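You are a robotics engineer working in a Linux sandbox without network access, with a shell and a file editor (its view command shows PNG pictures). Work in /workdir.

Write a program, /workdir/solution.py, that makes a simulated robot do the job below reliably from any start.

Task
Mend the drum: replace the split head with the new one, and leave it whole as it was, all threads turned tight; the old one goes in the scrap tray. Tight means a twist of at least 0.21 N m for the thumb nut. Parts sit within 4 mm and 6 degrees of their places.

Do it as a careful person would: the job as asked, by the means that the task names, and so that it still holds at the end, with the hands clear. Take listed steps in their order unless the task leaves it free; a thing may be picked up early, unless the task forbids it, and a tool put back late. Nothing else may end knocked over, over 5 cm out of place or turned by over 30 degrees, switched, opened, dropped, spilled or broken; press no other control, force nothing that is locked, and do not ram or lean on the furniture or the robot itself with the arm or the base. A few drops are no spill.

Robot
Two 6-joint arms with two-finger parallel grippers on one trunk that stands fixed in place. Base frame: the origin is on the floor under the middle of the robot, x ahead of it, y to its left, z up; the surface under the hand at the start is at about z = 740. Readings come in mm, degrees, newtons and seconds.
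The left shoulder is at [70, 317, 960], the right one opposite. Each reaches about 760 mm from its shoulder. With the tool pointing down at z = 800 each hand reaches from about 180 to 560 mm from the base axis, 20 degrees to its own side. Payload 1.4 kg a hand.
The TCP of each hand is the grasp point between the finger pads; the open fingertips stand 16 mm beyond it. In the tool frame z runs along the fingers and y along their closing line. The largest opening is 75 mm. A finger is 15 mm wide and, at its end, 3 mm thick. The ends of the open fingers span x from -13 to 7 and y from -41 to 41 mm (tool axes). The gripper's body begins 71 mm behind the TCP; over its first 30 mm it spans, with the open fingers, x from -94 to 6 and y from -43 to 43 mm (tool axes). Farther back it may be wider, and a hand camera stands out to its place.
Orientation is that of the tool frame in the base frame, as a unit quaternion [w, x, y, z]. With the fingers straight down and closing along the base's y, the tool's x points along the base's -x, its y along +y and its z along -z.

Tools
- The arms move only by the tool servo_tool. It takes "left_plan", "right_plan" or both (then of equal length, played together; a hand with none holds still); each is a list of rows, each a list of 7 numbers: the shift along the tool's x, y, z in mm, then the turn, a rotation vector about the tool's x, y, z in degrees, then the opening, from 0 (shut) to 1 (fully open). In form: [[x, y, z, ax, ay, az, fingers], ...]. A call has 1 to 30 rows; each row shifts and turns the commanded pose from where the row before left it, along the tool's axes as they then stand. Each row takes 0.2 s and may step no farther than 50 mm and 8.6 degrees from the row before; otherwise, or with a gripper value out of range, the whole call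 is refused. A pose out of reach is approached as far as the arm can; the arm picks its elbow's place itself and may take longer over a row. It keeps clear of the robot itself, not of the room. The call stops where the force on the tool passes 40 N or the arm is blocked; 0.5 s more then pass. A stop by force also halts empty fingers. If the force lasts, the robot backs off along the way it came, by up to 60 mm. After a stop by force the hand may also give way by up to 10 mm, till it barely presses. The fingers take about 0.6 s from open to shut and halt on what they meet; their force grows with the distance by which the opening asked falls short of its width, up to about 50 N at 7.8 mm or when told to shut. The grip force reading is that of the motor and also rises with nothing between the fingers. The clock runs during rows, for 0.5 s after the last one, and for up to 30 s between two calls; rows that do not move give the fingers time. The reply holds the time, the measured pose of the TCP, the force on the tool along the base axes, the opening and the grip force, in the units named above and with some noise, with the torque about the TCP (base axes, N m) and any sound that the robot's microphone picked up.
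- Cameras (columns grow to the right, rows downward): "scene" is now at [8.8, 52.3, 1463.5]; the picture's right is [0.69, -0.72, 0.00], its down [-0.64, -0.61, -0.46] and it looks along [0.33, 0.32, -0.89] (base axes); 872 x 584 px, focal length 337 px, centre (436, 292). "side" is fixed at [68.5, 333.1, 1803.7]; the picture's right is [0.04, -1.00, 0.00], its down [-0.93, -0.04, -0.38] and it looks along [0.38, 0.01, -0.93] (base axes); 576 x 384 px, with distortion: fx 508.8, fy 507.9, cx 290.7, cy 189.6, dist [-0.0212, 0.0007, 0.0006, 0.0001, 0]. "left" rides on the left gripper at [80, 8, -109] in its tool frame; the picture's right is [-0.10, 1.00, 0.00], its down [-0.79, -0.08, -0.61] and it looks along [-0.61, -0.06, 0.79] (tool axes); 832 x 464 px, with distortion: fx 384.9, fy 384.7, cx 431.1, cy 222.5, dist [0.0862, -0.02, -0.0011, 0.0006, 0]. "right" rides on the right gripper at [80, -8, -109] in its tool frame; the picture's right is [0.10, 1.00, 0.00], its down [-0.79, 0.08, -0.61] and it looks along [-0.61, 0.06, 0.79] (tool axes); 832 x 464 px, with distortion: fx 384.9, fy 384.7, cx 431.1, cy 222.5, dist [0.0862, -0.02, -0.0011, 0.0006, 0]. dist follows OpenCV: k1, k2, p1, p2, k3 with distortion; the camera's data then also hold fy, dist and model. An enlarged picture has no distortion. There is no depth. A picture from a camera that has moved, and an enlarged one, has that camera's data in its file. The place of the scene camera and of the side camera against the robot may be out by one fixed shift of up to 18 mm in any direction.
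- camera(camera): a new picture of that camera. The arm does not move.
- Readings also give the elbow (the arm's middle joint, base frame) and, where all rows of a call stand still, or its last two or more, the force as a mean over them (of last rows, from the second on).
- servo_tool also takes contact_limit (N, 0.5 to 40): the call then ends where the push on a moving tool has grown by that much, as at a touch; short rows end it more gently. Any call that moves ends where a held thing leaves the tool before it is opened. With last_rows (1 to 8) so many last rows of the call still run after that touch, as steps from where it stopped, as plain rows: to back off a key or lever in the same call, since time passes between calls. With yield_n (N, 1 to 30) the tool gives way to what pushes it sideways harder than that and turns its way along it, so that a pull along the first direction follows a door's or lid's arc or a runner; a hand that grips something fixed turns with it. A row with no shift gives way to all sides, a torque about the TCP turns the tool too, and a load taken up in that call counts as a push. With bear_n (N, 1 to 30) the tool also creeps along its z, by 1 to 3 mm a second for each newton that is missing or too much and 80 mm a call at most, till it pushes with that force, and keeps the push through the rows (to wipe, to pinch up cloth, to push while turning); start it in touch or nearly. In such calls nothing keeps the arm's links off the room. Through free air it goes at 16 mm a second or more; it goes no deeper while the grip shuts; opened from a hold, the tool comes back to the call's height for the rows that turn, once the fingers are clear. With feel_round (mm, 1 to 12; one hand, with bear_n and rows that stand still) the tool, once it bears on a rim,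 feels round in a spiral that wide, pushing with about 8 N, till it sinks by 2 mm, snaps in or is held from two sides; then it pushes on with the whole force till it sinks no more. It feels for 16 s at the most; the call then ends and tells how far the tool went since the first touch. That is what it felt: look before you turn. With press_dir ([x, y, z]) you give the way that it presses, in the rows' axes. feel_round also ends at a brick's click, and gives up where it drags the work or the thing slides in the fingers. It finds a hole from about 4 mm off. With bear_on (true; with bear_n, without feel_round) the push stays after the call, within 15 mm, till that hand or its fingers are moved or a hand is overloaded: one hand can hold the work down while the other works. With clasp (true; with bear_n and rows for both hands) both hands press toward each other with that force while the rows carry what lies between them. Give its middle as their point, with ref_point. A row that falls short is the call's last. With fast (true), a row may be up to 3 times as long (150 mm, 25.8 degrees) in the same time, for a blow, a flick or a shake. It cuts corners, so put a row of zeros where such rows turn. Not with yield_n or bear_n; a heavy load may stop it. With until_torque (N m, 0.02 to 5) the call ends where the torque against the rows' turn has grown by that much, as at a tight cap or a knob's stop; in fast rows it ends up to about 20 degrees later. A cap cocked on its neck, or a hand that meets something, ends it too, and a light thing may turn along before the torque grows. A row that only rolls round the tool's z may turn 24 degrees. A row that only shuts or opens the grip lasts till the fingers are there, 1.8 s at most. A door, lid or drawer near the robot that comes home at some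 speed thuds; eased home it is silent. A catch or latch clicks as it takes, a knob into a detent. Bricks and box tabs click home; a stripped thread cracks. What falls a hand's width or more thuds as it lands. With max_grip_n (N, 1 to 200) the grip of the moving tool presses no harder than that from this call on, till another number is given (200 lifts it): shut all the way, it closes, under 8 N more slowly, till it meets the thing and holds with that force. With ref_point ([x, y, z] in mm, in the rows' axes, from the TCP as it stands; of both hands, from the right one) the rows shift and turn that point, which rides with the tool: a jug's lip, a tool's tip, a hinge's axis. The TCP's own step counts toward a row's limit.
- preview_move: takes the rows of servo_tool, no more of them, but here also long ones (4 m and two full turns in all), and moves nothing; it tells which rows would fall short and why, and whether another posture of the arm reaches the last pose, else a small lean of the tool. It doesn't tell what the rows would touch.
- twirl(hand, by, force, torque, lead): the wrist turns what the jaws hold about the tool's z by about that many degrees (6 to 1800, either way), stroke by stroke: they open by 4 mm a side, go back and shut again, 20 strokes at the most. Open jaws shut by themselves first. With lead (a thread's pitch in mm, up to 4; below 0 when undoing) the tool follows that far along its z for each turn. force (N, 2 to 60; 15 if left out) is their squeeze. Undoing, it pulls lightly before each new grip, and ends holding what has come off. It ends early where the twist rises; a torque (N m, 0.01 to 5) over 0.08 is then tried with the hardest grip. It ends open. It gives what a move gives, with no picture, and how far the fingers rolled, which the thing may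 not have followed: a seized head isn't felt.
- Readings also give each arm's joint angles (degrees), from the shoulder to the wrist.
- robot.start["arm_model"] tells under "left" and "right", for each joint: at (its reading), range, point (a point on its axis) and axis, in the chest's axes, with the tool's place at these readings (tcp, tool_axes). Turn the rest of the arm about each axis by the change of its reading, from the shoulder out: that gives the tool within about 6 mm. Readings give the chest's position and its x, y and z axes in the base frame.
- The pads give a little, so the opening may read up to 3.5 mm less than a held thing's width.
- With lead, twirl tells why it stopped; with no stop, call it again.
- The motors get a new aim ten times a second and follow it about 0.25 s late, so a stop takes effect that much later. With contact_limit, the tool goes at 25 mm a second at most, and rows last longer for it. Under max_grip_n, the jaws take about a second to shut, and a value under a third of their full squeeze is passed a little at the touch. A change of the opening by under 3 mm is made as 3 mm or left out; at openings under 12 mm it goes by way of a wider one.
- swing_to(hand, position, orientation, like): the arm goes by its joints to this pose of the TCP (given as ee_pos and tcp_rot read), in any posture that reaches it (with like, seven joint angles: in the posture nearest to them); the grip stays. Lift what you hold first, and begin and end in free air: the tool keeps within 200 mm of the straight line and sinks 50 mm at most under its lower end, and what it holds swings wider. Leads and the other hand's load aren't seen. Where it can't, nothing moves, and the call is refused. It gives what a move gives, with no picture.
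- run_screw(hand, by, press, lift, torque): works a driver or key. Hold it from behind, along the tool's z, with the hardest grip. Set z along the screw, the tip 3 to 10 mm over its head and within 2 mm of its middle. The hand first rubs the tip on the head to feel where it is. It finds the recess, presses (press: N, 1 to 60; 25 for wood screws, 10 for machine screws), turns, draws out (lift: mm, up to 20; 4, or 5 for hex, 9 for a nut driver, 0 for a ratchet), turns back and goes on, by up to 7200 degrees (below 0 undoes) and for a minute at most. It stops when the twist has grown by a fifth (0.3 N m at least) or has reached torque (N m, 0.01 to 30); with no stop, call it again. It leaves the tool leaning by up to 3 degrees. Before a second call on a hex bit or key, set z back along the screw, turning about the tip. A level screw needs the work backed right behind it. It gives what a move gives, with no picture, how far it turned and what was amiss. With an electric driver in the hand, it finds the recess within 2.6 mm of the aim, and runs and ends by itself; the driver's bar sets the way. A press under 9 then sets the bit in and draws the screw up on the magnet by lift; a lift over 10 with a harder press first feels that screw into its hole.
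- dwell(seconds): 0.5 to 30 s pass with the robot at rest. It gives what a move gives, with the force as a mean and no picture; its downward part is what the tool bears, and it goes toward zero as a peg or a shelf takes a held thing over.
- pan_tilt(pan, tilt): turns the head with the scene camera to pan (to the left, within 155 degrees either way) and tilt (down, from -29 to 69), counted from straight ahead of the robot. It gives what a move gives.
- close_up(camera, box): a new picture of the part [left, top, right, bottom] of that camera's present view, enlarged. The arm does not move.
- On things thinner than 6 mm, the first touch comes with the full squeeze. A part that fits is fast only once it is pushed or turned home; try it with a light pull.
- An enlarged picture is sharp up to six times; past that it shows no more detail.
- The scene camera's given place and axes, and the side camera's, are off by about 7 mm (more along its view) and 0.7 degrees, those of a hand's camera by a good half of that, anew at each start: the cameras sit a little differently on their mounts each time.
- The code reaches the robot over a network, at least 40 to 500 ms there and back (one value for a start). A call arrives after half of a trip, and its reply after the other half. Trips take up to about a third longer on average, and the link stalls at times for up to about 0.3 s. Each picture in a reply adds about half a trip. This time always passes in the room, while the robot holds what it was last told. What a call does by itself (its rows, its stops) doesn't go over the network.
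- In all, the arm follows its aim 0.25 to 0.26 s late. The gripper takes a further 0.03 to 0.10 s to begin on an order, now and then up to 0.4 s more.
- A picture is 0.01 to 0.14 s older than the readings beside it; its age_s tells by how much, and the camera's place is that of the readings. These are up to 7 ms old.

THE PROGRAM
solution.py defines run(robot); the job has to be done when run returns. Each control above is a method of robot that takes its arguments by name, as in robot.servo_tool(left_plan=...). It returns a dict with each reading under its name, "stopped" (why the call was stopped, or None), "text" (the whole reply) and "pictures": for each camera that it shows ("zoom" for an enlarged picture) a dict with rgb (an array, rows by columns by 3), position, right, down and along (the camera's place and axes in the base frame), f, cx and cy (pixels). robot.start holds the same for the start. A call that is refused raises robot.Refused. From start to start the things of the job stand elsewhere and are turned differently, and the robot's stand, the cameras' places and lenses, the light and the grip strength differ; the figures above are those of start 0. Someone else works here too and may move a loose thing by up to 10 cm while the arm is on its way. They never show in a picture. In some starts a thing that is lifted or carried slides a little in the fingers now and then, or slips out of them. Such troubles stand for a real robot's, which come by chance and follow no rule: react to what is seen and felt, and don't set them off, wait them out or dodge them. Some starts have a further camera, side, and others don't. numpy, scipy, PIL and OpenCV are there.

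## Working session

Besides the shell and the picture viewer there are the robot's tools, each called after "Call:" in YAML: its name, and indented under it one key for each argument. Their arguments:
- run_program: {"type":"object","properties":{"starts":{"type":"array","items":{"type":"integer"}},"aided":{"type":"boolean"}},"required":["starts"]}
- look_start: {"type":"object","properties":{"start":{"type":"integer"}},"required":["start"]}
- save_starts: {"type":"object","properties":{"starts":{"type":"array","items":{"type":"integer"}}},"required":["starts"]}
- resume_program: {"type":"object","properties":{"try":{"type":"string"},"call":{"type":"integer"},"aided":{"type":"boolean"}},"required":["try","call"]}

Start 0 reads:
t: 0.0
left_ee_pos: [157.2, 538.3, 1002.6]
left_tcp_rot: [-0.005, -0.003, 1.0, 0.003]
left_force: [0.7, -0.3, 0.4]
left_torque: [0.01, -0.01, -0.01]
left_grip_width: 74.9
left_grip_force: 0.0
left_joint angles: [-59.0, 1.1, 0.0, 98.4, 80.4, 90.7, -58.7]
left_elbow: [73.0, 321.9, 1223.9]
right_ee_pos: [271.9, 3.3, 983.2]
right_tcp_rot: [-0.001, -0.003, 1.0, 0.004]
right_force: [-0.6, -0.1, 0.5]
right_torque: [0.0, 0.02, 0.01]
right_grip_width: 74.9
right_grip_force: 0.0
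right_joint angles: [49.8, 28.5, 0.0, 68.1, 83.2, 89.7, 49.5]
right_elbow: [154.0, -189.2, 1192.1]
chest position: [-0.2, 0.1, 959.9]
chest axes: [[1.0, -0.0002, 0.0], [0.0002, 1.0, 0.0], [0.0, 0.0, 1.0]]
head pan, tilt: [43.7, 62.6]
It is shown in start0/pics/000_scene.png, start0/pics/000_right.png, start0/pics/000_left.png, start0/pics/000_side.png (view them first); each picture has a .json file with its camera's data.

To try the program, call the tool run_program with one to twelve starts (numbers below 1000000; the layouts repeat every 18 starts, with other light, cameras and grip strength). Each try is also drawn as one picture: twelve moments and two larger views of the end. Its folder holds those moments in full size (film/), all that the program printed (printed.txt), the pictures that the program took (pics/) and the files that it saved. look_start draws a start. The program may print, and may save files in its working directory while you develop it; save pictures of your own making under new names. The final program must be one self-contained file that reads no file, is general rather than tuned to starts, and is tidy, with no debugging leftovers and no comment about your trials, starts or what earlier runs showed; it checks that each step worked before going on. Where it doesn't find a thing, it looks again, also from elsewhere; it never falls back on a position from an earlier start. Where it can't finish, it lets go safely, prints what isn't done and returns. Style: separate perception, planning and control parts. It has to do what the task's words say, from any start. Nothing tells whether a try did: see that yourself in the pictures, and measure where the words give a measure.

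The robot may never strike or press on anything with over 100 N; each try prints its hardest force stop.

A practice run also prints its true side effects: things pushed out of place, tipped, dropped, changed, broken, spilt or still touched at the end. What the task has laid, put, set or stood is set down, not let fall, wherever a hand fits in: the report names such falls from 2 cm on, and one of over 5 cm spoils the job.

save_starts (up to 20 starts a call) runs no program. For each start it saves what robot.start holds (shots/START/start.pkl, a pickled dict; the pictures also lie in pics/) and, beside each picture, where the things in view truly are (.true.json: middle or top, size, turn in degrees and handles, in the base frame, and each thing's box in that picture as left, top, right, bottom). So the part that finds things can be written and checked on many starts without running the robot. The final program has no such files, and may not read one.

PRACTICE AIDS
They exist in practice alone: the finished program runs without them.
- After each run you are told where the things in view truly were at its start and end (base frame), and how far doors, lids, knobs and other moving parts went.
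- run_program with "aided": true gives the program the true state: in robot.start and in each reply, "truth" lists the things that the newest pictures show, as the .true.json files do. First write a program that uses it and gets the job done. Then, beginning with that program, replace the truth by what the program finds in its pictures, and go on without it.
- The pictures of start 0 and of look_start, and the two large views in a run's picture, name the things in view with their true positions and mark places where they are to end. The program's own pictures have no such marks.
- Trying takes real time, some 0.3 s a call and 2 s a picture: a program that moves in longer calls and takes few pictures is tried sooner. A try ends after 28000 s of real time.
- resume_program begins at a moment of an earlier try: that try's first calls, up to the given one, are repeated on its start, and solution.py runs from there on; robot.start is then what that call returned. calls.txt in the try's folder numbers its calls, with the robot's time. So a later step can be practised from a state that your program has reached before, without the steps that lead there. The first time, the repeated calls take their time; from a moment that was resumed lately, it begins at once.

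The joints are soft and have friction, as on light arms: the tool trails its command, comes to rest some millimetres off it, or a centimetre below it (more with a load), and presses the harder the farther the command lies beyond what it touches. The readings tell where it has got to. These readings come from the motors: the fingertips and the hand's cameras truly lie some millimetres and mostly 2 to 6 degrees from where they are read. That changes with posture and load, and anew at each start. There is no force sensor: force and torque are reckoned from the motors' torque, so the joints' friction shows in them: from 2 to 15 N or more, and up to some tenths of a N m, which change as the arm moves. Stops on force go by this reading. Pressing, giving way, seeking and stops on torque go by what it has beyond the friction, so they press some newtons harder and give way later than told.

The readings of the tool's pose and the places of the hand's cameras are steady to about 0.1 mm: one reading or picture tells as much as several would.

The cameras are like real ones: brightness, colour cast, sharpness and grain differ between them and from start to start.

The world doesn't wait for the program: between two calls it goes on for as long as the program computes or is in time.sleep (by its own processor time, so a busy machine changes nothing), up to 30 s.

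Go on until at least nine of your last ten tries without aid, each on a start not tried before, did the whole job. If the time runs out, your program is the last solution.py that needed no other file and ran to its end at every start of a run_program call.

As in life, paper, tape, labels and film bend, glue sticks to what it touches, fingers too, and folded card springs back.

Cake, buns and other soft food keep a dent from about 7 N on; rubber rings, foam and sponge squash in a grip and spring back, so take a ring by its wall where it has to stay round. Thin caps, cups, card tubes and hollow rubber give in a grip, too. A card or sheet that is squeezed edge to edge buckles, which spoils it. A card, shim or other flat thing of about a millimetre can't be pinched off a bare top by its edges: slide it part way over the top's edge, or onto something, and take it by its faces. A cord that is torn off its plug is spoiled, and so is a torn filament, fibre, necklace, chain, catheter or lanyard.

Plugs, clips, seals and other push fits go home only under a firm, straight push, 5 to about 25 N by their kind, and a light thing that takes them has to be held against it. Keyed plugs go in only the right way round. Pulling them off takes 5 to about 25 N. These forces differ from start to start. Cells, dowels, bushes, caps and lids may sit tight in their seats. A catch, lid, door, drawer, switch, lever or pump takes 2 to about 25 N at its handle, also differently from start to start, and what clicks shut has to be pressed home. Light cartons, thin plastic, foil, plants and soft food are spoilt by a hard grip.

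```bash
cd /workdir; ls -laR . | head -50; for f in start0/pics/*.json; do echo $f; cat $f; echo; done; nproc; free -g; python3 -V; pip list 2>/dev/null
```

```text
.:
total 16
drwxr-xr-x  4 agent agent 4096 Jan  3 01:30 .
drwxr-xr-x 22 root  root  4096 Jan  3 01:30 ..
drwxr-xr-x  2 agent agent 4096 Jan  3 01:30 pics
drwxr-xr-x  3 agent agent 4096 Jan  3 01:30 start0

./pics:
total 8
drwxr-xr-x 2 agent agent 4096 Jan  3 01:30 .
drwxr-xr-x 4 agent agent 4096 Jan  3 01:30 ..

./start0:
total 12
drwxr-xr-x 3 agent agent 4096 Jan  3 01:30 .
drwxr-xr-x 4 agent agent 4096 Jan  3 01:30 ..
drwxr-xr-x 2 agent agent 4096 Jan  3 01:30 pics

./start0/pics:
total 2380
drwxr-xr-x 2 agent agent   4096 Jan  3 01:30 .
drwxr-xr-x 3 agent agent   4096 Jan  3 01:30 ..
-rw-r--r-- 1 agent agent    273 Jan  1  1970 000_left.json
-rw-r--r-- 1 agent agent 505053 Jan  1  1970 000_left.png
-rw-r--r-- 1 agent agent    271 Jan  1  1970 000_right.json
-rw-r--r-- 1 agent agent 551761 Jan  1  1970 000_right.png
-rw-r--r-- 1 agent agent    191 Jan  1  1970 000_scene.json
-rw-r--r-- 1 agent agent 992636 Jan  1  1970 000_scene.png
-rw-r--r-- 1 agent agent    271 Jan  1  1970 000_side.json
-rw-r--r-- 1 agent agent 354030 Jan  1  1970 000_side.png
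start0/pics/000_left.json
{"position": [77.4, 545.4, 1113.8], "right": [0.0938, 0.9956, 0.0073], "down": [0.7938, -0.0792, 0.6029], "along": [0.6009, -0.0508, -0.7977], "f": 384.9, "cx": 431.1, "cy": 222.5, "fy": 384.7, "dist": [0.0862, -0.02, -0.0011, 0.0006, 0], "model": "radial", "age_s": 0.026}
start0/pics/000_right.json
{"position": [191.8, -5.4, 1092.5], "right": [-0.1009, 0.9949, 0.0078], "down": [0.789, 0.0752, 0.6099], "along": [0.6061, 0.0677, -0.7924], "f": 384.9, "cx": 431.1, "cy": 222.5, "fy": 384.7, "dist": [0.0862, -0.02, -0.0011, 0.0006, 0], "model": "radial", "age_s": 0.017}
start0/pics/000_scene.json
{"position": [8.8, 52.3, 1463.5], "right": [0.6903, -0.7235, 0.0], "down": [-0.642, -0.6126, -0.461], "along": [0.3335, 0.3182, -0.8874], "f": 337.0, "cx": 436.0, "cy": 292.0, "age_s": 0.039}
start0/pics/000_side.json
{"position": [68.5, 333.1, 1803.7], "right": [0.0399, -0.9992, 0.0], "down": [-0.9253, -0.0369, -0.3773], "along": [0.377, 0.015, -0.9261], "f": 508.8, "cx": 290.7, "cy": 189.6, "fy": 507.9, "dist": [-0.0212, 0.0007, 0.0006, 0.0001, 0], "model": "radial", "age_s": 0.042}
2
               total        used        free      shared  buff/cache   available
Mem:               3           0           3           0           0           3
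Swap:              0           0           0
Python 3.13.15
```

View /workdir/start0/pics/000_scene.png

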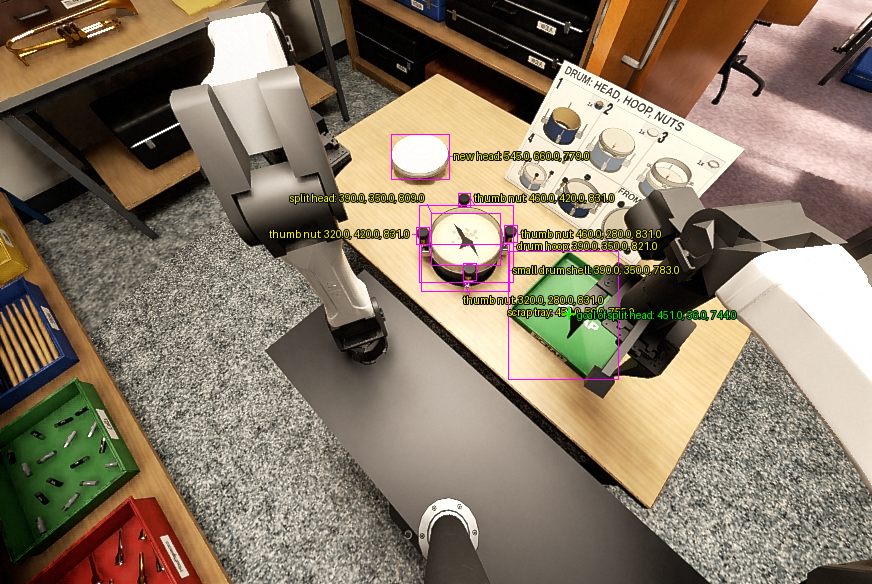

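View /workdir/start0/pics/000_right.png

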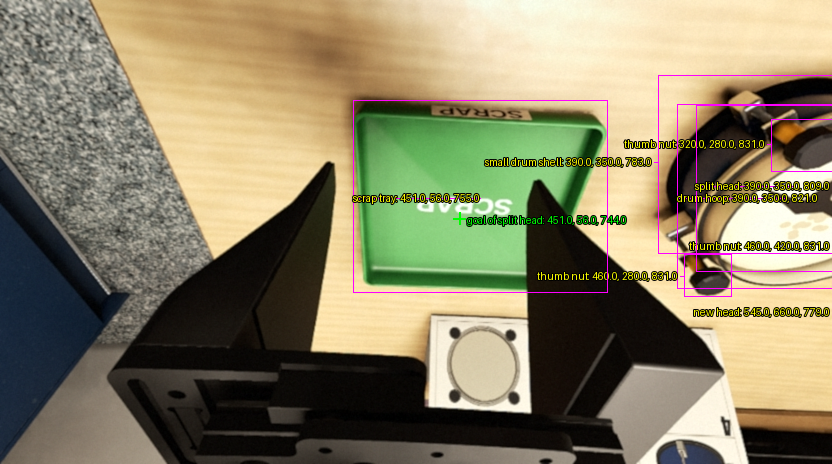

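View /workdir/start0/pics/000_left.png

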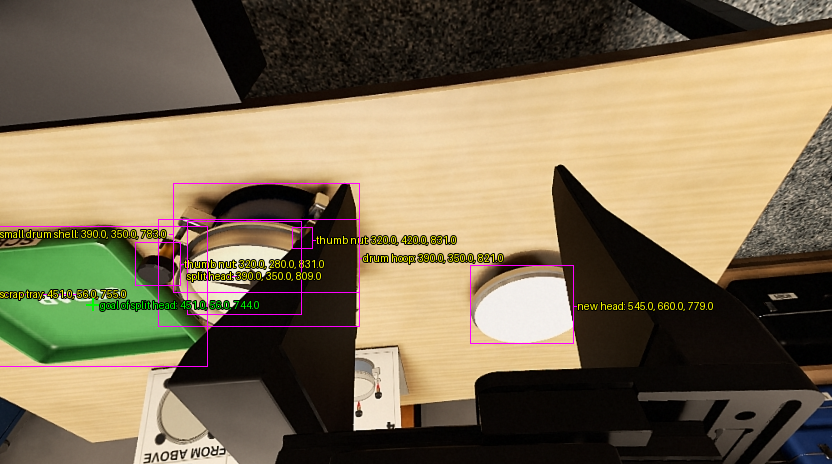

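View /workdir/start0/pics/000_side.png

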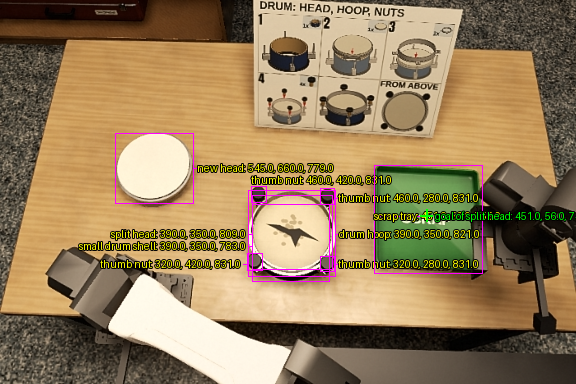

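Call:
save_starts:
  starts: [0,1,2,3,4,5,6,7,8,9,10,11,12,13,14,15,16,17]

```text
shots/0: start.pkl, pics/000_scene.true.json, pics/000_right.true.json, pics/000_left.true.json, pics/000_side.true.json
shots/1: start.pkl, pics/000_scene.true.json, pics/000_right.true.json, pics/000_left.true.json, pics/000_side.true.json
shots/2: start.pkl, pics/000_scene.true.json, pics/000_right.true.json, pics/000_left.true.json, pics/000_side.true.json
shots/3: start.pkl, pics/000_scene.true.json, pics/000_right.true.json, pics/000_left.true.json, pics/000_side.true.json
shots/4: start.pkl, pics/000_scene.true.json, pics/000_right.true.json, pics/000_left.true.json, pics/000_side.true.json
shots/5: start.pkl, pics/000_scene.true.json, pics/000_right.true.json, pics/000_left.true.json, pics/000_side.true.json
shots/6: start.pkl, pics/000_scene.true.json, pics/000_right.true.json, pics/000_left.true.json, pics/000_side.true.json
shots/7: start.pkl, pics/000_scene.true.json, pics/000_right.true.json, pics/000_left.true.json, pics/000_side.true.json
shots/8: start.pkl, pics/000_scene.true.json, pics/000_right.true.json, pics/000_left.true.json, pics/000_side.true.json
shots/9: start.pkl, pics/000_scene.true.json, pics/000_right.true.json, pics/000_left.true.json, pics/000_side.true.json
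shots/10: start.pkl, pics/000_scene.true.json, pics/000_right.true.json, pics/000_left.true.json, pics/000_side.true.json
shots/11: start.pkl, pics/000_scene.true.json, pics/000_right.true.json, pics/000_left.true.json, pics/000_side.true.json
shots/12: start.pkl, pics/000_scene.true.json, pics/000_right.true.json, pics/000_left.true.json, pics/000_side.true.json
shots/13: start.pkl, pics/000_scene.true.json, pics/000_right.true.json, pics/000_left.true.json, pics/000_side.true.json
shots/14: start.pkl, pics/000_scene.true.json, pics/000_right.true.json, pics/000_left.true.json, pics/000_side.true.json
shots/15: start.pkl, pics/000_scene.true.json, pics/000_right.true.json, pics/000_left.true.json, pics/000_side.true.json
shots/16: start.pkl, pics/000_scene.true.json, pics/000_right.true.json, pics/000_left.true.json, pics/000_side.true.json
shots/17: start.pkl, pics/000_scene.true.json, pics/000_right.true.json, pics/000_left.true.json, pics/000_side.true.json
```

```bash
cd /workdir; ls shots/0 shots/0/pics; cat shots/0/pics/000_scene.true.json; echo; python3 -c "
import pickle
d=pickle.load(open('shots/0/start.pkl','rb'))
for k,v in d.items():
    if k=='pictures':
        for c,p in v.items(): print(c,{a:(b if a!='rgb' else b.shape) for a,b in p.items()})
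    else: print(k,repr(v))
"; python3 -c "
import numpy, scipy, cv2, PIL; print(numpy.__version__, scipy.__version__, cv2.__version__, PIL.__version__)"; python3 -c "import matplotlib; print(matplotlib.__version__)"
```

```text
shots/0:
pics
start.pkl

shots/0/pics:
000_left.json
000_left.png
000_left.true.json
000_right.json
000_right.png
000_right.true.json
000_scene.json
000_scene.png
000_scene.true.json
000_side.json
000_side.png
000_side.true.json
{"time_s": 0.0, "things": [{"name": "new head", "centre": [545.0, 660.0, 779.0], "size": [169.0, 169.0, 16.0], "yaw": -63.0, "tilt": 0, "foot_top_z": [771.0, 787.0], "box": [391, 134, 449, 179]}, {"name": "drum hoop", "centre": [390.0, 350.0, 821.0], "size": [178.0, 178.0, 24.0], "yaw": -90.0, "tilt": 0, "foot_top_z": [809.0, 833.0], "box": [419, 205, 513, 282]}, {"name": "thumb nut", "centre": [460.0, 280.0, 831.0], "size": [29.0, 29.0, 37.0], "yaw": -90.0, "tilt": 0, "foot_top_z": [812.0, 849.0], "box": [504, 225, 517, 242]}, {"name": "thumb nut", "centre": [460.0, 420.0, 831.0], "size": [29.0, 29.0, 37.0], "yaw": -90.0, "tilt": 0, "foot_top_z": [812.0, 849.0], "box": [458, 193, 470, 207]}, {"name": "thumb nut", "centre": [320.0, 420.0, 831.0], "size": [29.0, 29.0, 37.0], "yaw": -90.0, "tilt": 0, "foot_top_z": [812.0, 849.0], "box": [416, 227, 429, 244]}, {"name": "thumb nut", "centre": [320.0, 280.0, 831.0], "size": [29.0, 29.0, 37.0], "yaw": -90.0, "tilt": 0, "foot_top_z": [812.0, 849.0], "box": [463, 263, 476, 280]}, {"name": "split head", "centre": [390.0, 350.0, 809.0], "size": [169.0, 169.0, 16.0], "yaw": -90.0, "tilt": 0, "foot_top_z": [801.0, 817.0], "box": [431, 213, 500, 265]}, {"name": "scrap tray", "top": [451.0, 56.0, 744.0], "size": [220.0, 220.0], "yaw": -92.0}, {"name": "scrap tray", "centre": [451.0, 56.0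, 755.0], "size": [230.0, 230.0, 30.0], "yaw": -92.0, "tilt": 0, "foot_top_z": [740.0, 770.0], "box": [508, 251, 618, 379]}, {"name": "small drum shell", "centre": [390.0, 350.0, 783.0], "size": [168.0, 168.0, 86.0], "yaw": -90.0, "tilt": 0, "foot_top_z": [740.0, 826.0], "box": [421, 244, 509, 291]}]}
stopped None
text 't: 0.0\nleft_ee_pos: [157.2, 538.3, 1002.6]\nleft_tcp_rot: [-0.005, -0.003, 1.0, 0.003]\nleft_force: [0.7, -0.3, 0.4]\nleft_torque: [0.01, -0.01, -0.01]\nleft_grip_width: 74.9\nleft_grip_force: 0.0\nleft_joint angles: [-59.0, 1.1, 0.0, 98.4, 80.4, 90.7, -58.7]\nleft_elbow: [73.0, 321.9, 1223.9]\nright_ee_pos: [271.9, 3.3, 983.2]\nright_tcp_rot: [-0.001, -0.003, 1.0, 0.004]\nright_force: [-0.6, -0.1, 0.5]\nright_torque: [0.0, 0.02, 0.01]\nright_grip_width: 74.9\nright_grip_force: 0.0\nright_joint angles: [49.8, 28.5, 0.0, 68.1, 83.2, 89.7, 49.5]\nright_elbow: [154.0, -189.2, 1192.1]\nchest position: [-0.2, 0.1, 959.9]\nchest axes: [[1.0, -0.0002, 0.0], [0.0002, 1.0, 0.0], [0.0, 0.0, 1.0]]\nhead pan, tilt: [43.7, 62.6]'
t 0.0
left_ee_pos [157.2, 538.3, 1002.6]
left_tcp_rot [-0.005, -0.003, 1.0, 0.003]
left_force [0.7, -0.3, 0.4]
left_torque [0.01, -0.01, -0.01]
left_grip_width 74.9
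left_grip_force 0.0
left_joint angles [-59.0, 1.1, 0.0, 98.4, 80.4, 90.7, -58.7]
left_elbow [73.0, 321.9, 1223.9]
right_ee_pos [271.9, 3.3, 983.2]
right_tcp_rot [-0.001, -0.003, 1.0, 0.004]
right_force [-0.6, -0.1, 0.5]
right_torque [0.0, 0.02, 0.01]
right_grip_width 74.9
right_grip_force 0.0
right_joint angles [49.8, 28.5, 0.0, 68.1, 83.2, 89.7, 49.5]
right_elbow [154.0, -189.2, 1192.1]
chest position [-0.2, 0.1, 959.9]
chest axes [[1.0, -0.0002, 0.0], [0.0002, 1.0, 0.0], [0.0, 0.0, 1.0]]
head pan, tilt [43.7, 62.6]
scene {'position': array([   8.8,   52.3, 1463.5]), 'right': array([ 0.6903, -0.7235,  0.    ]), 'down': array([-0.642 , -0.6126, -0.461 ]), 'along': array([ 0.3335,  0.3182, -0.8874]), 'f': 337.0, 'cx': 436.0, 'cy': 292.0, 'age_s': 0.039, 'rgb': (584, 872, 3)}
right {'position': array([ 191.8,   -5.4, 1092.5]), 'right': array([-0.1009,  0.9949,  0.0078]), 'down': array([0.789 , 0.0752, 0.6099]), 'along': array([ 0.6061,  0.0677, -0.7924]), 'f': 384.9, 'cx': 431.1, 'cy': 222.5, 'fy': 384.7, 'dist': array([ 0.0862, -0.02  , -0.0011,  0.0006,  0.    ]), 'model': 'radial', 'age_s': 0.017, 'rgb': (464, 832, 3)}
left {'position': array([  77.4,  545.4, 1113.8]), 'right': array([0.0938, 0.9956, 0.0073]), 'down': array([ 0.7938, -0.0792,  0.6029]), 'along': array([ 0.6009, -0.0508, -0.7977]), 'f': 384.9, 'cx': 431.1, 'cy': 222.5, 'fy': 384.7, 'dist': array([ 0.0862, -0.02  , -0.0011,  0.0006,  0.    ]), 'model': 'radial', 'age_s': 0.026, 'rgb': (464, 832, 3)}
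side {'position': array([  68.5,  333.1, 1803.7]), 'right': array([ 0.0399, -0.9992,  0.    ]), 'down': array([-0.9253, -0.0369, -0.3773]), 'along': array([ 0.377 ,  0.015 , -0.9261]), 'f': 508.8, 'cx': 290.7, 'cy': 189.6, 'fy': 507.9, 'dist': array([-0.0212,  0.0007,  0.0006,  0.0001,  0.    ]), 'model': 'radial', 'age_s': 0.042, 'rgb': (384, 576, 3)}
arm_model {'left': {'at': [-59.01, 1.14, 0.01, 98.39, 80.38, 90.66, -58.66], 'range': [[-148.0, 173.0], [-88.0, 118.0], [0.0, 0.0], [2.0, 175.0], [-88.0, 88.0], [2.0, 178.0], [-118.0, 118.0]], 'point': [[60.0, 300.0, -40.9], [70.3, 317.1, 0.0], [70.3, 317.1, 0.0], [73.0, 321.6, 263.9], [202.5, 537.3, 282.6], [222.9, 571.3, 208.6], [202.2, 537.7, 173.3]], 'axis': [[0.0, 0.0, -1.0], [-0.8573, 0.5148, 0.0], [0.0, 0.0, 0.0], [-0.8573, 0.5148, 0.0], [-0.8573, 0.5148, 0.0], [0.5148, 0.8573, 0.0016], [0.009, -0.0072, 0.9999]], 'slides': [False, False, False, False, False, False, False], 'tcp': [157.1, 538.3, 42.7], 'tool_axes': [[-0.9999, -0.0062, 0.009], [-0.0061, 1.0, 0.0073], [-0.009, 0.0072, -0.9999]]}, 'right': {'at': [49.78, 28.52, 0.0, 68.05, 83.22, 89.68, 49.45], 'range': [[-148.0, 173.0], [-88.0, 118.0], [0.0, 0.0], [2.0, 175.0], [-88.0, 88.0], [2.0, 178.0], [-118.0, 118.0]], 'point': [[60.0, -300.0, -40.9], [72.9, -284.7, 0.0], [72.9, -284.7, 0.0], [154.3, -188.5, 232.0], [315.9, 2.6, 263.5], [341.6, 33.0, 189.7], [316.0, 3.0, 154.2]], 'axis': [[0.0, 0.0, 1.0], [-0.7635, 0.6458, 0.0], [0.0, 0.0, 0.0], [-0.7635, 0.6458, 0.0], [-0.7635, 0.6458, 0.0], [-0.6458, -0.7635, -0.0036], [-0.002, 0.0064, -1.0]], 'slides': [False, False, False, False, False, False, False], 'tcp': [271.8, 3.6, 23.3], 'tool_axes': [[-1.0, -0.0057, 0.0019], [-0.0057, 1.0, 0.0064], [-0.002, 0.0064, -1.0]]}}
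2.3.5 1.16.1 4.12.0 12.3.0Traceback (most recent call last):
  File "<string>", line 1, in <module>
    import matplotlib; print(matplotlib.__version__)
    ^^^^^^^^^^^^^^^^^
ModuleNotFoundError: No module named 'matplotlib'
```

```bash
cd /workdir; python3 -c "
import pickle, json, glob
import numpy as np
for s in range(18):
    d=pickle.load(open(f'shots/{s}/start.pkl','rb'))
    things={}
    for f in glob.glob(f'shots/{s}/pics/*.true.json'):
        for t in json.load(open(f))['things']:
            if 'centre' in t: things[(t['name'],tuple(t['centre']))]=t
    print('---',s, list(d['pictures']), d['head pan, tilt'], d['left_ee_pos'], d['right_ee_pos'], d['chest position'], d['pictures']['scene']['f'], d['pictures']['left']['f'])
    for k,t in sorted(things.items()):
        print('   ',t['name'],t['centre'],t['size'],t['yaw'],t['foot_top_z'])
"
```

```text
--- 0 ['scene', 'right', 'left', 'side'] [43.7, 62.6] [157.2, 538.3, 1002.6] [271.9, 3.3, 983.2] [-0.2, 0.1, 959.9] 337.0 384.9
    drum hoop [390.0, 350.0, 821.0] [178.0, 178.0, 24.0] -90.0 [809.0, 833.0]
    new head [545.0, 660.0, 779.0] [169.0, 169.0, 16.0] -63.0 [771.0, 787.0]
    scrap tray [451.0, 56.0, 755.0] [230.0, 230.0, 30.0] -92.0 [740.0, 770.0]
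    small drum shell [390.0, 350.0, 783.0] [168.0, 168.0, 86.0] -90.0 [740.0, 826.0]
    split head [390.0, 350.0, 809.0] [169.0, 169.0, 16.0] -90.0 [801.0, 817.0]
    thumb nut [320.0, 280.0, 831.0] [29.0, 29.0, 37.0] -90.0 [812.0, 849.0]
    thumb nut [320.0, 420.0, 831.0] [29.0, 29.0, 37.0] -90.0 [812.0, 849.0]
    thumb nut [460.0, 280.0, 831.0] [29.0, 29.0, 37.0] -90.0 [812.0, 849.0]
    thumb nut [460.0, 420.0, 831.0] [29.0, 29.0, 37.0] -90.0 [812.0, 849.0]
--- 1 ['scene', 'right', 'left', 'side'] [-5.9, 66.4] [271.5, 450.8, 1026.5] [304.5, -132.5, 982.6] [0.0, -0.1, 960.0] 388.7 384.9
    drum hoop [417.0, 7.0, 821.0] [178.0, 178.0, 24.0] -135.0 [809.0, 833.0]
    new head [609.0, 120.0, 779.0] [169.0, 169.0, 16.0] -131.0 [771.0, 787.0]
    scrap tray [258.0, -286.0, 755.0] [230.0, 230.0, 30.0] -137.0 [740.0, 770.0]
    small drum shell [417.0, 7.0, 783.0] [168.0, 168.0, 86.0] -135.0 [740.0, 826.0]
    split head [417.0, 7.0, 809.0] [169.0, 169.0, 16.0] -135.0 [801.0, 817.0]
    thumb nut [318.0, 7.0, 831.0] [29.0, 29.0, 37.0] -135.0 [812.0, 849.0]
    thumb nut [417.0, -92.0, 831.0] [29.0, 29.0, 37.0] -135.0 [812.0, 849.0]
    thumb nut [417.0, 106.0, 831.0] [29.0, 29.0, 37.0] -135.0 [812.0, 849.0]
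    thumb nut [516.0, 7.0, 831.0] [29.0, 29.0, 37.0] -135.0 [812.0, 849.0]
--- 2 ['scene', 'right', 'left', 'side'] [24.0, 58.7] [280.7, 183.5, 1014.9] [316.9, -105.9, 983.0] [-0.1, -0.2, 960.0] 351.0 384.9
    drum hoop [488.0, 64.0, 821.0] [178.0, 178.0, 24.0] -45.0 [809.0, 833.0]
    head rest [409.0, 398.0, 762.0] [100.0, 100.0, 45.0] -10.0 [740.0, 785.0]
    new head [409.0, 398.0, 779.0] [169.0, 169.0, 16.0] -10.0 [771.0, 787.0]
    small drum shell [488.0, 64.0, 783.0] [168.0, 168.0, 86.0] -45.0 [740.0, 826.0]
    split head [488.0, 64.0, 809.0] [169.0, 169.0, 16.0] -45.0 [801.0, 817.0]
    thumb nut [389.0, 64.0, 831.0] [29.0, 29.0, 37.0] -45.0 [812.0, 849.0]
    thumb nut [488.0, -35.0, 831.0] [29.0, 29.0, 37.0] -45.0 [812.0, 849.0]
    thumb nut [488.0, 163.0, 831.0] [29.0, 29.0, 37.0] -45.0 [812.0, 849.0]
    thumb nut [587.0, 64.0, 831.0] [29.0, 29.0, 37.0] -45.0 [812.0, 849.0]
--- 3 ['scene', 'right', 'left', 'side'] [-26.0, 65.4] [304.6, 132.9, 982.9] [299.4, -146.4, 1006.7] [0.1, 0.0, 959.9] 329.2 384.9
    drum hoop [417.0, 7.0, 821.0] [178.0, 178.0, 24.0] -135.0 [809.0, 833.0]
    head rest [689.0, 92.0, 762.0] [100.0, 100.0, 45.0] -117.0 [740.0, 785.0]
    new head [689.0, 92.0, 779.0] [169.0, 169.0, 16.0] -117.0 [771.0, 787.0]
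    scrap tray [243.0, -276.0, 755.0] [230.0, 230.0, 30.0] -144.0 [740.0, 770.0]
    small drum shell [417.0, 7.0, 783.0] [168.0, 168.0, 86.0] -135.0 [740.0, 826.0]
    split head [417.0, 7.0, 809.0] [169.0, 169.0, 16.0] -135.0 [801.0, 817.0]
    thumb nut [318.0, 7.0, 831.0] [29.0, 29.0, 37.0] -135.0 [812.0, 849.0]
    thumb nut [417.0, -92.0, 831.0] [29.0, 29.0, 37.0] -135.0 [812.0, 849.0]
    thumb nut [417.0, 106.0, 831.0] [29.0, 29.0, 37.0] -135.0 [812.0, 849.0]
    thumb nut [516.0, 7.0, 831.0] [29.0, 29.0, 37.0] -135.0 [812.0, 849.0]
--- 4 ['scene', 'right', 'left', 'side'] [-15.6, 64.4] [317.3, 100.8, 983.1] [335.5, -205.2, 982.4] [0.3, 0.1, 960.0] 421.1 384.9
    drum hoop [382.0, -28.0, 821.0] [178.0, 178.0, 24.0] -135.0 [809.0, 833.0]
    leaflet [706.0, -272.0, 873.0] [420.0, 193.0, 265.0] -135.0 [740.0, 1005.0]
    new head [641.0, 64.0, 779.0] [169.0, 169.0, 16.0] -154.0 [771.0, 787.0]
    scrap tray [262.0, -305.0, 755.0] [230.0, 230.0, 30.0] -161.0 [740.0, 770.0]
    small drum shell [382.0, -28.0, 783.0] [168.0, 168.0, 86.0] -135.0 [740.0, 826.0]
    split head [382.0, -28.0, 809.0] [169.0, 169.0, 16.0] -135.0 [801.0, 817.0]
    thumb nut [283.0, -28.0, 831.0] [29.0, 29.0, 37.0] -135.0 [812.0, 849.0]
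    thumb nut [382.0, -127.0, 831.0] [29.0, 29.0, 37.0] -135.0 [812.0, 849.0]
    thumb nut [382.0, 71.0, 831.0] [29.0, 29.0, 37.0] -135.0 [812.0, 849.0]
    thumb nut [481.0, -28.0, 831.0] [29.0, 29.0, 37.0] -135.0 [812.0, 849.0]
--- 5 ['scene', 'right', 'left', 'side'] [-29.3, 63.3] [269.9, 46.0, 1006.5] [273.7, -189.8, 1033.4] [-0.1, 0.0, 960.0] 356.6 384.9
    drum hoop [346.0, -64.0, 821.0] [178.0, 178.0, 24.0] -135.0 [809.0, 833.0]
    new head [682.0, 12.0, 779.0] [169.0, 169.0, 16.0] -157.0 [771.0, 787.0]
    scrap tray [295.0, -348.0, 755.0] [230.0, 230.0, 30.0] -123.0 [740.0, 770.0]
    small drum shell [346.0, -64.0, 783.0] [168.0, 168.0, 86.0] -135.0 [740.0, 826.0]
    split head [346.0, -64.0, 809.0] [169.0, 169.0, 16.0] -135.0 [801.0, 817.0]
    thumb nut [247.0, -64.0, 831.0] [29.0, 29.0, 37.0] -135.0 [812.0, 849.0]
    thumb nut [346.0, -163.0, 831.0] [29.0, 29.0, 37.0] -135.0 [812.0, 849.0]
    thumb nut [346.0, 35.0, 831.0] [29.0, 29.0, 37.0] -135.0 [812.0, 849.0]
    thumb nut [445.0, -64.0, 831.0] [29.0, 29.0, 37.0] -135.0 [812.0, 849.0]
--- 6 ['scene', 'right', 'left', 'side'] [-13.4, 64.1] [291.5, 420.5, 980.7] [317.0, -234.1, 1021.5] [0.1, -0.1, 959.9] 325.2 384.9
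    drum hoop [417.0, -64.0, 821.0] [178.0, 178.0, 24.0] -135.0 [809.0, 833.0]
    leaflet [682.0, -374.0, 873.0] [420.0, 193.0, 265.0] -136.0 [740.0, 1005.0]
    new head [684.0, 114.0, 779.0] [169.0, 169.0, 16.0] -110.0 [771.0, 787.0]
    scrap tray [245.0, -366.0, 755.0] [230.0, 230.0, 30.0] -126.0 [740.0, 770.0]
    small drum shell [417.0, -64.0, 783.0] [168.0, 168.0, 86.0] -135.0 [740.0, 826.0]
    split head [417.0, -64.0, 809.0] [169.0, 169.0, 16.0] -135.0 [801.0, 817.0]
    thumb nut [318.0, -64.0, 831.0] [29.0, 29.0, 37.0] -135.0 [812.0, 849.0]
    thumb nut [417.0, -163.0, 831.0] [29.0, 29.0, 37.0] -135.0 [812.0, 849.0]
    thumb nut [417.0, 35.0, 831.0] [29.0, 29.0, 37.0] -135.0 [812.0, 849.0]
    thumb nut [516.0, -64.0, 831.0] [29.0, 29.0, 37.0] -135.0 [812.0, 849.0]
--- 7 ['scene', 'right', 'left', 'side'] [-19.2, 57.1] [268.4, 454.9, 1018.8] [298.6, -146.0, 1027.6] [0.1, -0.0, 960.0] 437.5 384.9
    drum hoop [417.0, 7.0, 821.0] [178.0, 178.0, 24.0] -135.0 [809.0, 833.0]
    leaflet [659.0, -284.0, 873.0] [420.0, 193.0, 265.0] -136.0 [740.0, 1005.0]
    new head [754.0, 115.0, 779.0] [169.0, 169.0, 16.0] -96.0 [771.0, 787.0]
    scrap tray [287.0, -236.0, 755.0] [230.0, 230.0, 30.0] -141.0 [740.0, 770.0]
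    small drum shell [417.0, 7.0, 783.0] [168.0, 168.0, 86.0] -135.0 [740.0, 826.0]
    split head [417.0, 7.0, 809.0] [169.0, 169.0, 16.0] -135.0 [801.0, 817.0]
    thumb nut [318.0, 7.0, 831.0] [29.0, 29.0, 37.0] -135.0 [812.0, 849.0]
    thumb nut [417.0, -92.0, 831.0] [29.0, 29.0, 37.0] -135.0 [812.0, 849.0]
    thumb nut [417.0, 106.0, 831.0] [29.0, 29.0, 37.0] -135.0 [812.0, 849.0]
    thumb nut [516.0, 7.0, 831.0] [29.0, 29.0, 37.0] -135.0 [812.0, 849.0]
--- 8 ['scene', 'right', 'left', 'side'] [-22.4, 65.5] [272.4, 447.3, 979.4] [306.1, -139.9, 984.5] [0.0, 0.1, 960.0] 393.0 384.9
    drum hoop [417.0, 7.0, 821.0] [178.0, 178.0, 24.0] -135.0 [809.0, 833.0]
    new head [646.0, 101.0, 779.0] [169.0, 169.0, 16.0] -155.0 [771.0, 787.0]
    scrap tray [273.0, -304.0, 755.0] [230.0, 230.0, 30.0] -126.0 [740.0, 770.0]
    small drum shell [417.0, 7.0, 783.0] [168.0, 168.0, 86.0] -135.0 [740.0, 826.0]
    split head [417.0, 7.0, 809.0] [169.0, 169.0, 16.0] -135.0 [801.0, 817.0]
    thumb nut [318.0, 7.0, 831.0] [29.0, 29.0, 37.0] -135.0 [812.0, 849.0]
    thumb nut [417.0, -92.0, 831.0] [29.0, 29.0, 37.0] -135.0 [812.0, 849.0]
    thumb nut [417.0, 106.0, 831.0] [29.0, 29.0, 37.0] -135.0 [812.0, 849.0]
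    thumb nut [516.0, 7.0, 831.0] [29.0, 29.0, 37.0] -135.0 [812.0, 849.0]
--- 9 ['scene', 'right', 'left', 'side'] [-19.0, 64.6] [303.0, 139.1, 982.6] [313.0, -114.3, 982.4] [0.0, 0.1, 960.0] 374.2 384.9
    drum hoop [417.0, 7.0, 821.0] [178.0, 178.0, 24.0] -135.0 [809.0, 833.0]
    leaflet [674.0, -283.0, 873.0] [420.0, 193.0, 265.0] -131.0 [740.0, 1005.0]
    new head [655.0, 129.0, 779.0] [169.0, 169.0, 16.0] -139.0 [771.0, 787.0]
    scrap tray [264.0, -261.0, 755.0] [230.0, 230.0, 30.0] -105.0 [740.0, 770.0]
    small drum shell [417.0, 7.0, 783.0] [168.0, 168.0, 86.0] -135.0 [740.0, 826.0]
    split head [417.0, 7.0, 809.0] [169.0, 169.0, 16.0] -135.0 [801.0, 817.0]
    thumb nut [318.0, 7.0, 831.0] [29.0, 29.0, 37.0] -135.0 [812.0, 849.0]
    thumb nut [417.0, -92.0, 831.0] [29.0, 29.0, 37.0] -135.0 [812.0, 849.0]
    thumb nut [417.0, 106.0, 831.0] [29.0, 29.0, 37.0] -135.0 [812.0, 849.0]
    thumb nut [516.0, 7.0, 831.0] [29.0, 29.0, 37.0] -135.0 [812.0, 849.0]
--- 10 ['scene', 'right', 'left', 'side'] [0.3, 68.8] [264.4, 463.1, 981.0] [317.3, -106.1, 982.8] [-0.1, -0.1, 960.1] 327.9 384.9
    drum hoop [417.0, 7.0, 821.0] [178.0, 178.0, 24.0] -135.0 [809.0, 833.0]
    leaflet [717.0, -242.0, 873.0] [420.0, 193.0, 265.0] -140.0 [740.0, 1005.0]
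    new head [698.0, 212.0, 779.0] [169.0, 169.0, 16.0] -156.0 [771.0, 787.0]
    scrap tray [242.0, -243.0, 755.0] [230.0, 230.0, 30.0] -149.0 [740.0, 770.0]
    small drum shell [417.0, 7.0, 783.0] [168.0, 168.0, 86.0] -135.0 [740.0, 826.0]
    split head [417.0, 7.0, 809.0] [169.0, 169.0, 16.0] -135.0 [801.0, 817.0]
    thumb nut [318.0, 7.0, 831.0] [29.0, 29.0, 37.0] -135.0 [812.0, 849.0]
    thumb nut [417.0, -92.0, 831.0] [29.0, 29.0, 37.0] -135.0 [812.0, 849.0]
    thumb nut [417.0, 106.0, 831.0] [29.0, 29.0, 37.0] -135.0 [812.0, 849.0]
    thumb nut [516.0, 7.0, 831.0] [29.0, 29.0, 37.0] -135.0 [812.0, 849.0]
--- 11 ['scene', 'right', 'left', 'side'] [-13.9, 64.6] [269.3, 452.9, 982.2] [337.0, -204.0, 982.3] [0.1, 0.0, 959.9] 354.6 384.9
    drum hoop [417.0, 7.0, 821.0] [178.0, 178.0, 24.0] -135.0 [809.0, 833.0]
    leaflet [753.0, -226.0, 873.0] [420.0, 193.0, 265.0] -139.0 [740.0, 1005.0]
    new head [694.0, 165.0, 779.0] [169.0, 169.0, 16.0] -107.0 [771.0, 787.0]
    scrap tray [313.0, -302.0, 755.0] [230.0, 230.0, 30.0] -128.0 [740.0, 770.0]
    small drum shell [417.0, 7.0, 783.0] [168.0, 168.0, 86.0] -135.0 [740.0, 826.0]
    split head [417.0, 7.0, 809.0] [169.0, 169.0, 16.0] -135.0 [801.0, 817.0]
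    thumb nut [318.0, 7.0, 831.0] [29.0, 29.0, 37.0] -135.0 [812.0, 849.0]
    thumb nut [417.0, -92.0, 831.0] [29.0, 29.0, 37.0] -135.0 [812.0, 849.0]
    thumb nut [417.0, 106.0, 831.0] [29.0, 29.0, 37.0] -135.0 [812.0, 849.0]
    thumb nut [516.0, 7.0, 831.0] [29.0, 29.0, 37.0] -135.0 [812.0, 849.0]
--- 12 ['scene', 'right', 'left', 'side'] [-32.1, 57.0] [270.8, 450.7, 980.9] [291.8, -160.7, 982.5] [-0.1, -0.0, 960.1] 328.1 384.9
    drum hoop [417.0, 7.0, 821.0] [178.0, 178.0, 24.0] -135.0 [809.0, 833.0]
    leaflet [592.0, -331.0, 873.0] [420.0, 193.0, 265.0] -134.0 [740.0, 1005.0]
    new head [703.0, 87.0, 779.0] [169.0, 169.0, 16.0] -151.0 [771.0, 787.0]
    scrap tray [247.0, -248.0, 755.0] [230.0, 230.0, 30.0] -139.0 [740.0, 770.0]
    small drum shell [417.0, 7.0, 783.0] [168.0, 168.0, 86.0] -135.0 [740.0, 826.0]
    split head [417.0, 7.0, 809.0] [169.0, 169.0, 16.0] -135.0 [801.0, 817.0]
    thumb nut [318.0, 7.0, 831.0] [29.0, 29.0, 37.0] -135.0 [812.0, 849.0]
    thumb nut [417.0, -92.0, 831.0] [29.0, 29.0, 37.0] -135.0 [812.0, 849.0]
    thumb nut [417.0, 106.0, 831.0] [29.0, 29.0, 37.0] -135.0 [812.0, 849.0]
    thumb nut [516.0, 7.0, 831.0] [29.0, 29.0, 37.0] -135.0 [812.0, 849.0]
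--- 13 ['scene', 'right', 'left', 'side'] [-18.6, 64.6] [312.7, 113.9, 983.0] [253.2, -95.7, 1019.8] [-0.0, -0.1, 960.0] 399.8 384.9
    drum hoop [417.0, 7.0, 821.0] [178.0, 178.0, 24.0] -135.0 [809.0, 833.0]
    new head [722.0, 194.0, 779.0] [169.0, 169.0, 16.0] -140.0 [771.0, 787.0]
    scrap tray [225.0, -284.0, 755.0] [230.0, 230.0, 30.0] -132.0 [740.0, 770.0]
    small drum shell [417.0, 7.0, 783.0] [168.0, 168.0, 86.0] -135.0 [740.0, 826.0]
    split head [417.0, 7.0, 809.0] [169.0, 169.0, 16.0] -135.0 [801.0, 817.0]
    thumb nut [318.0, 7.0, 831.0] [29.0, 29.0, 37.0] -135.0 [812.0, 849.0]
    thumb nut [417.0, -92.0, 831.0] [29.0, 29.0, 37.0] -135.0 [812.0, 849.0]
    thumb nut [417.0, 106.0, 831.0] [29.0, 29.0, 37.0] -135.0 [812.0, 849.0]
    thumb nut [516.0, 7.0, 831.0] [29.0, 29.0, 37.0] -135.0 [812.0, 849.0]
--- 14 ['scene', 'right', 'left', 'side'] [-10.0, 62.6] [305.8, 129.7, 982.4] [297.2, -147.8, 982.1] [-0.2, -0.0, 960.1] 360.8 384.9
    drum hoop [417.0, 7.0, 821.0] [178.0, 178.0, 24.0] -135.0 [809.0, 833.0]
    leaflet [609.0, -318.0, 873.0] [420.0, 193.0, 265.0] -136.0 [740.0, 1005.0]
    new head [648.0, 164.0, 779.0] [169.0, 169.0, 16.0] -116.0 [771.0, 787.0]
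    scrap tray [327.0, -246.0, 755.0] [230.0, 230.0, 30.0] -127.0 [740.0, 770.0]
    small drum shell [417.0, 7.0, 783.0] [168.0, 168.0, 86.0] -135.0 [740.0, 826.0]
    split head [417.0, 7.0, 809.0] [169.0, 169.0, 16.0] -135.0 [801.0, 817.0]
    thumb nut [318.0, 7.0, 831.0] [29.0, 29.0, 37.0] -135.0 [812.0, 849.0]
    thumb nut [417.0, -92.0, 831.0] [29.0, 29.0, 37.0] -135.0 [812.0, 849.0]
    thumb nut [417.0, 106.0, 831.0] [29.0, 29.0, 37.0] -135.0 [812.0, 849.0]
    thumb nut [516.0, 7.0, 831.0] [29.0, 29.0, 37.0] -135.0 [812.0, 849.0]
--- 15 ['scene', 'right', 'left', 'side'] [-13.7, 64.4] [304.2, 136.0, 983.3] [287.5, -168.0, 1031.0] [-0.0, 0.2, 960.2] 327.1 384.9
    drum hoop [417.0, 7.0, 821.0] [178.0, 178.0, 24.0] -135.0 [809.0, 833.0]
    new head [669.0, 97.0, 779.0] [169.0, 169.0, 16.0] -127.0 [771.0, 787.0]
    scrap tray [249.0, -262.0, 755.0] [230.0, 230.0, 30.0] -125.0 [740.0, 770.0]
    small drum shell [417.0, 7.0, 783.0] [168.0, 168.0, 86.0] -135.0 [740.0, 826.0]
    split head [417.0, 7.0, 809.0] [169.0, 169.0, 16.0] -135.0 [801.0, 817.0]
    thumb nut [318.0, 7.0, 831.0] [29.0, 29.0, 37.0] -135.0 [812.0, 849.0]
    thumb nut [417.0, -92.0, 831.0] [29.0, 29.0, 37.0] -135.0 [812.0, 849.0]
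    thumb nut [417.0, 106.0, 831.0] [29.0, 29.0, 37.0] -135.0 [812.0, 849.0]
    thumb nut [516.0, 7.0, 831.0] [29.0, 29.0, 37.0] -135.0 [812.0, 849.0]
--- 16 ['scene', 'right', 'left', 'side'] [-7.8, 61.8] [266.8, 454.6, 979.8] [286.4, -169.5, 982.2] [-0.0, -0.1, 959.9] 370.8 384.9
    drum hoop [417.0, 7.0, 821.0] [178.0, 178.0, 24.0] -135.0 [809.0, 833.0]
    leaflet [668.0, -307.0, 873.0] [420.0, 193.0, 265.0] -133.0 [740.0, 1005.0]
    new head [711.0, 149.0, 779.0] [169.0, 169.0, 16.0] -158.0 [771.0, 787.0]
    scrap tray [313.0, -261.0, 755.0] [230.0, 230.0, 30.0] -133.0 [740.0, 770.0]
    small drum shell [417.0, 7.0, 783.0] [168.0, 168.0, 86.0] -135.0 [740.0, 826.0]
    split head [417.0, 7.0, 809.0] [169.0, 169.0, 16.0] -135.0 [801.0, 817.0]
    thumb nut [318.0, 7.0, 831.0] [29.0, 29.0, 37.0] -135.0 [812.0, 849.0]
    thumb nut [417.0, -92.0, 831.0] [29.0, 29.0, 37.0] -135.0 [812.0, 849.0]
    thumb nut [417.0, 106.0, 831.0] [29.0, 29.0, 37.0] -135.0 [812.0, 849.0]
    thumb nut [516.0, 7.0, 831.0] [29.0, 29.0, 37.0] -135.0 [812.0, 849.0]
--- 17 ['scene', 'right', 'left', 'side'] [-36.1, 61.1] [300.9, 394.9, 980.6] [341.4, -297.2, 982.6] [0.1, -0.1, 959.9] 356.8 384.9
    drum hoop [382.0, -99.0, 821.0] [178.0, 178.0, 24.0] -135.0 [809.0, 833.0]
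    leaflet [689.0, -321.0, 873.0] [420.0, 193.0, 265.0] -136.0 [740.0, 1005.0]
    new head [685.0, 50.0, 779.0] [169.0, 169.0, 16.0] -103.0 [771.0, 787.0]
    scrap tray [230.0, -413.0, 755.0] [230.0, 230.0, 30.0] -140.0 [740.0, 770.0]
    small drum shell [382.0, -99.0, 783.0] [168.0, 168.0, 86.0] -135.0 [740.0, 826.0]
    split head [382.0, -99.0, 809.0] [169.0, 169.0, 16.0] -135.0 [801.0, 817.0]
    thumb nut [283.0, -99.0, 831.0] [29.0, 29.0, 37.0] -135.0 [812.0, 849.0]
    thumb nut [382.0, -198.0, 831.0] [29.0, 29.0, 37.0] -135.0 [812.0, 849.0]
    thumb nut [382.0, 0.0, 831.0] [29.0, 29.0, 37.0] -135.0 [812.0, 849.0]
    thumb nut [481.0, -99.0, 831.0] [29.0, 29.0, 37.0] -135.0 [812.0, 849.0]
```

```bash
cd /workdir; mkdir -p view; python3 -c "
import cv2, numpy as np
for k in range(3):
    ims=[cv2.imread(f'shots/{s}/pics/000_scene.png') for s in range(6*k,6*k+6)]
    for i,im in enumerate(ims): cv2.putText(im,str(6*k+i),(10,30),0,1,(0,0,255),2)
    cv2.imwrite(f'view/scenes{k}.png',np.vstack([np.hstack(ims[i:i+2]) for i in (0,2,4)]))
"
```

```text
(no output)
```

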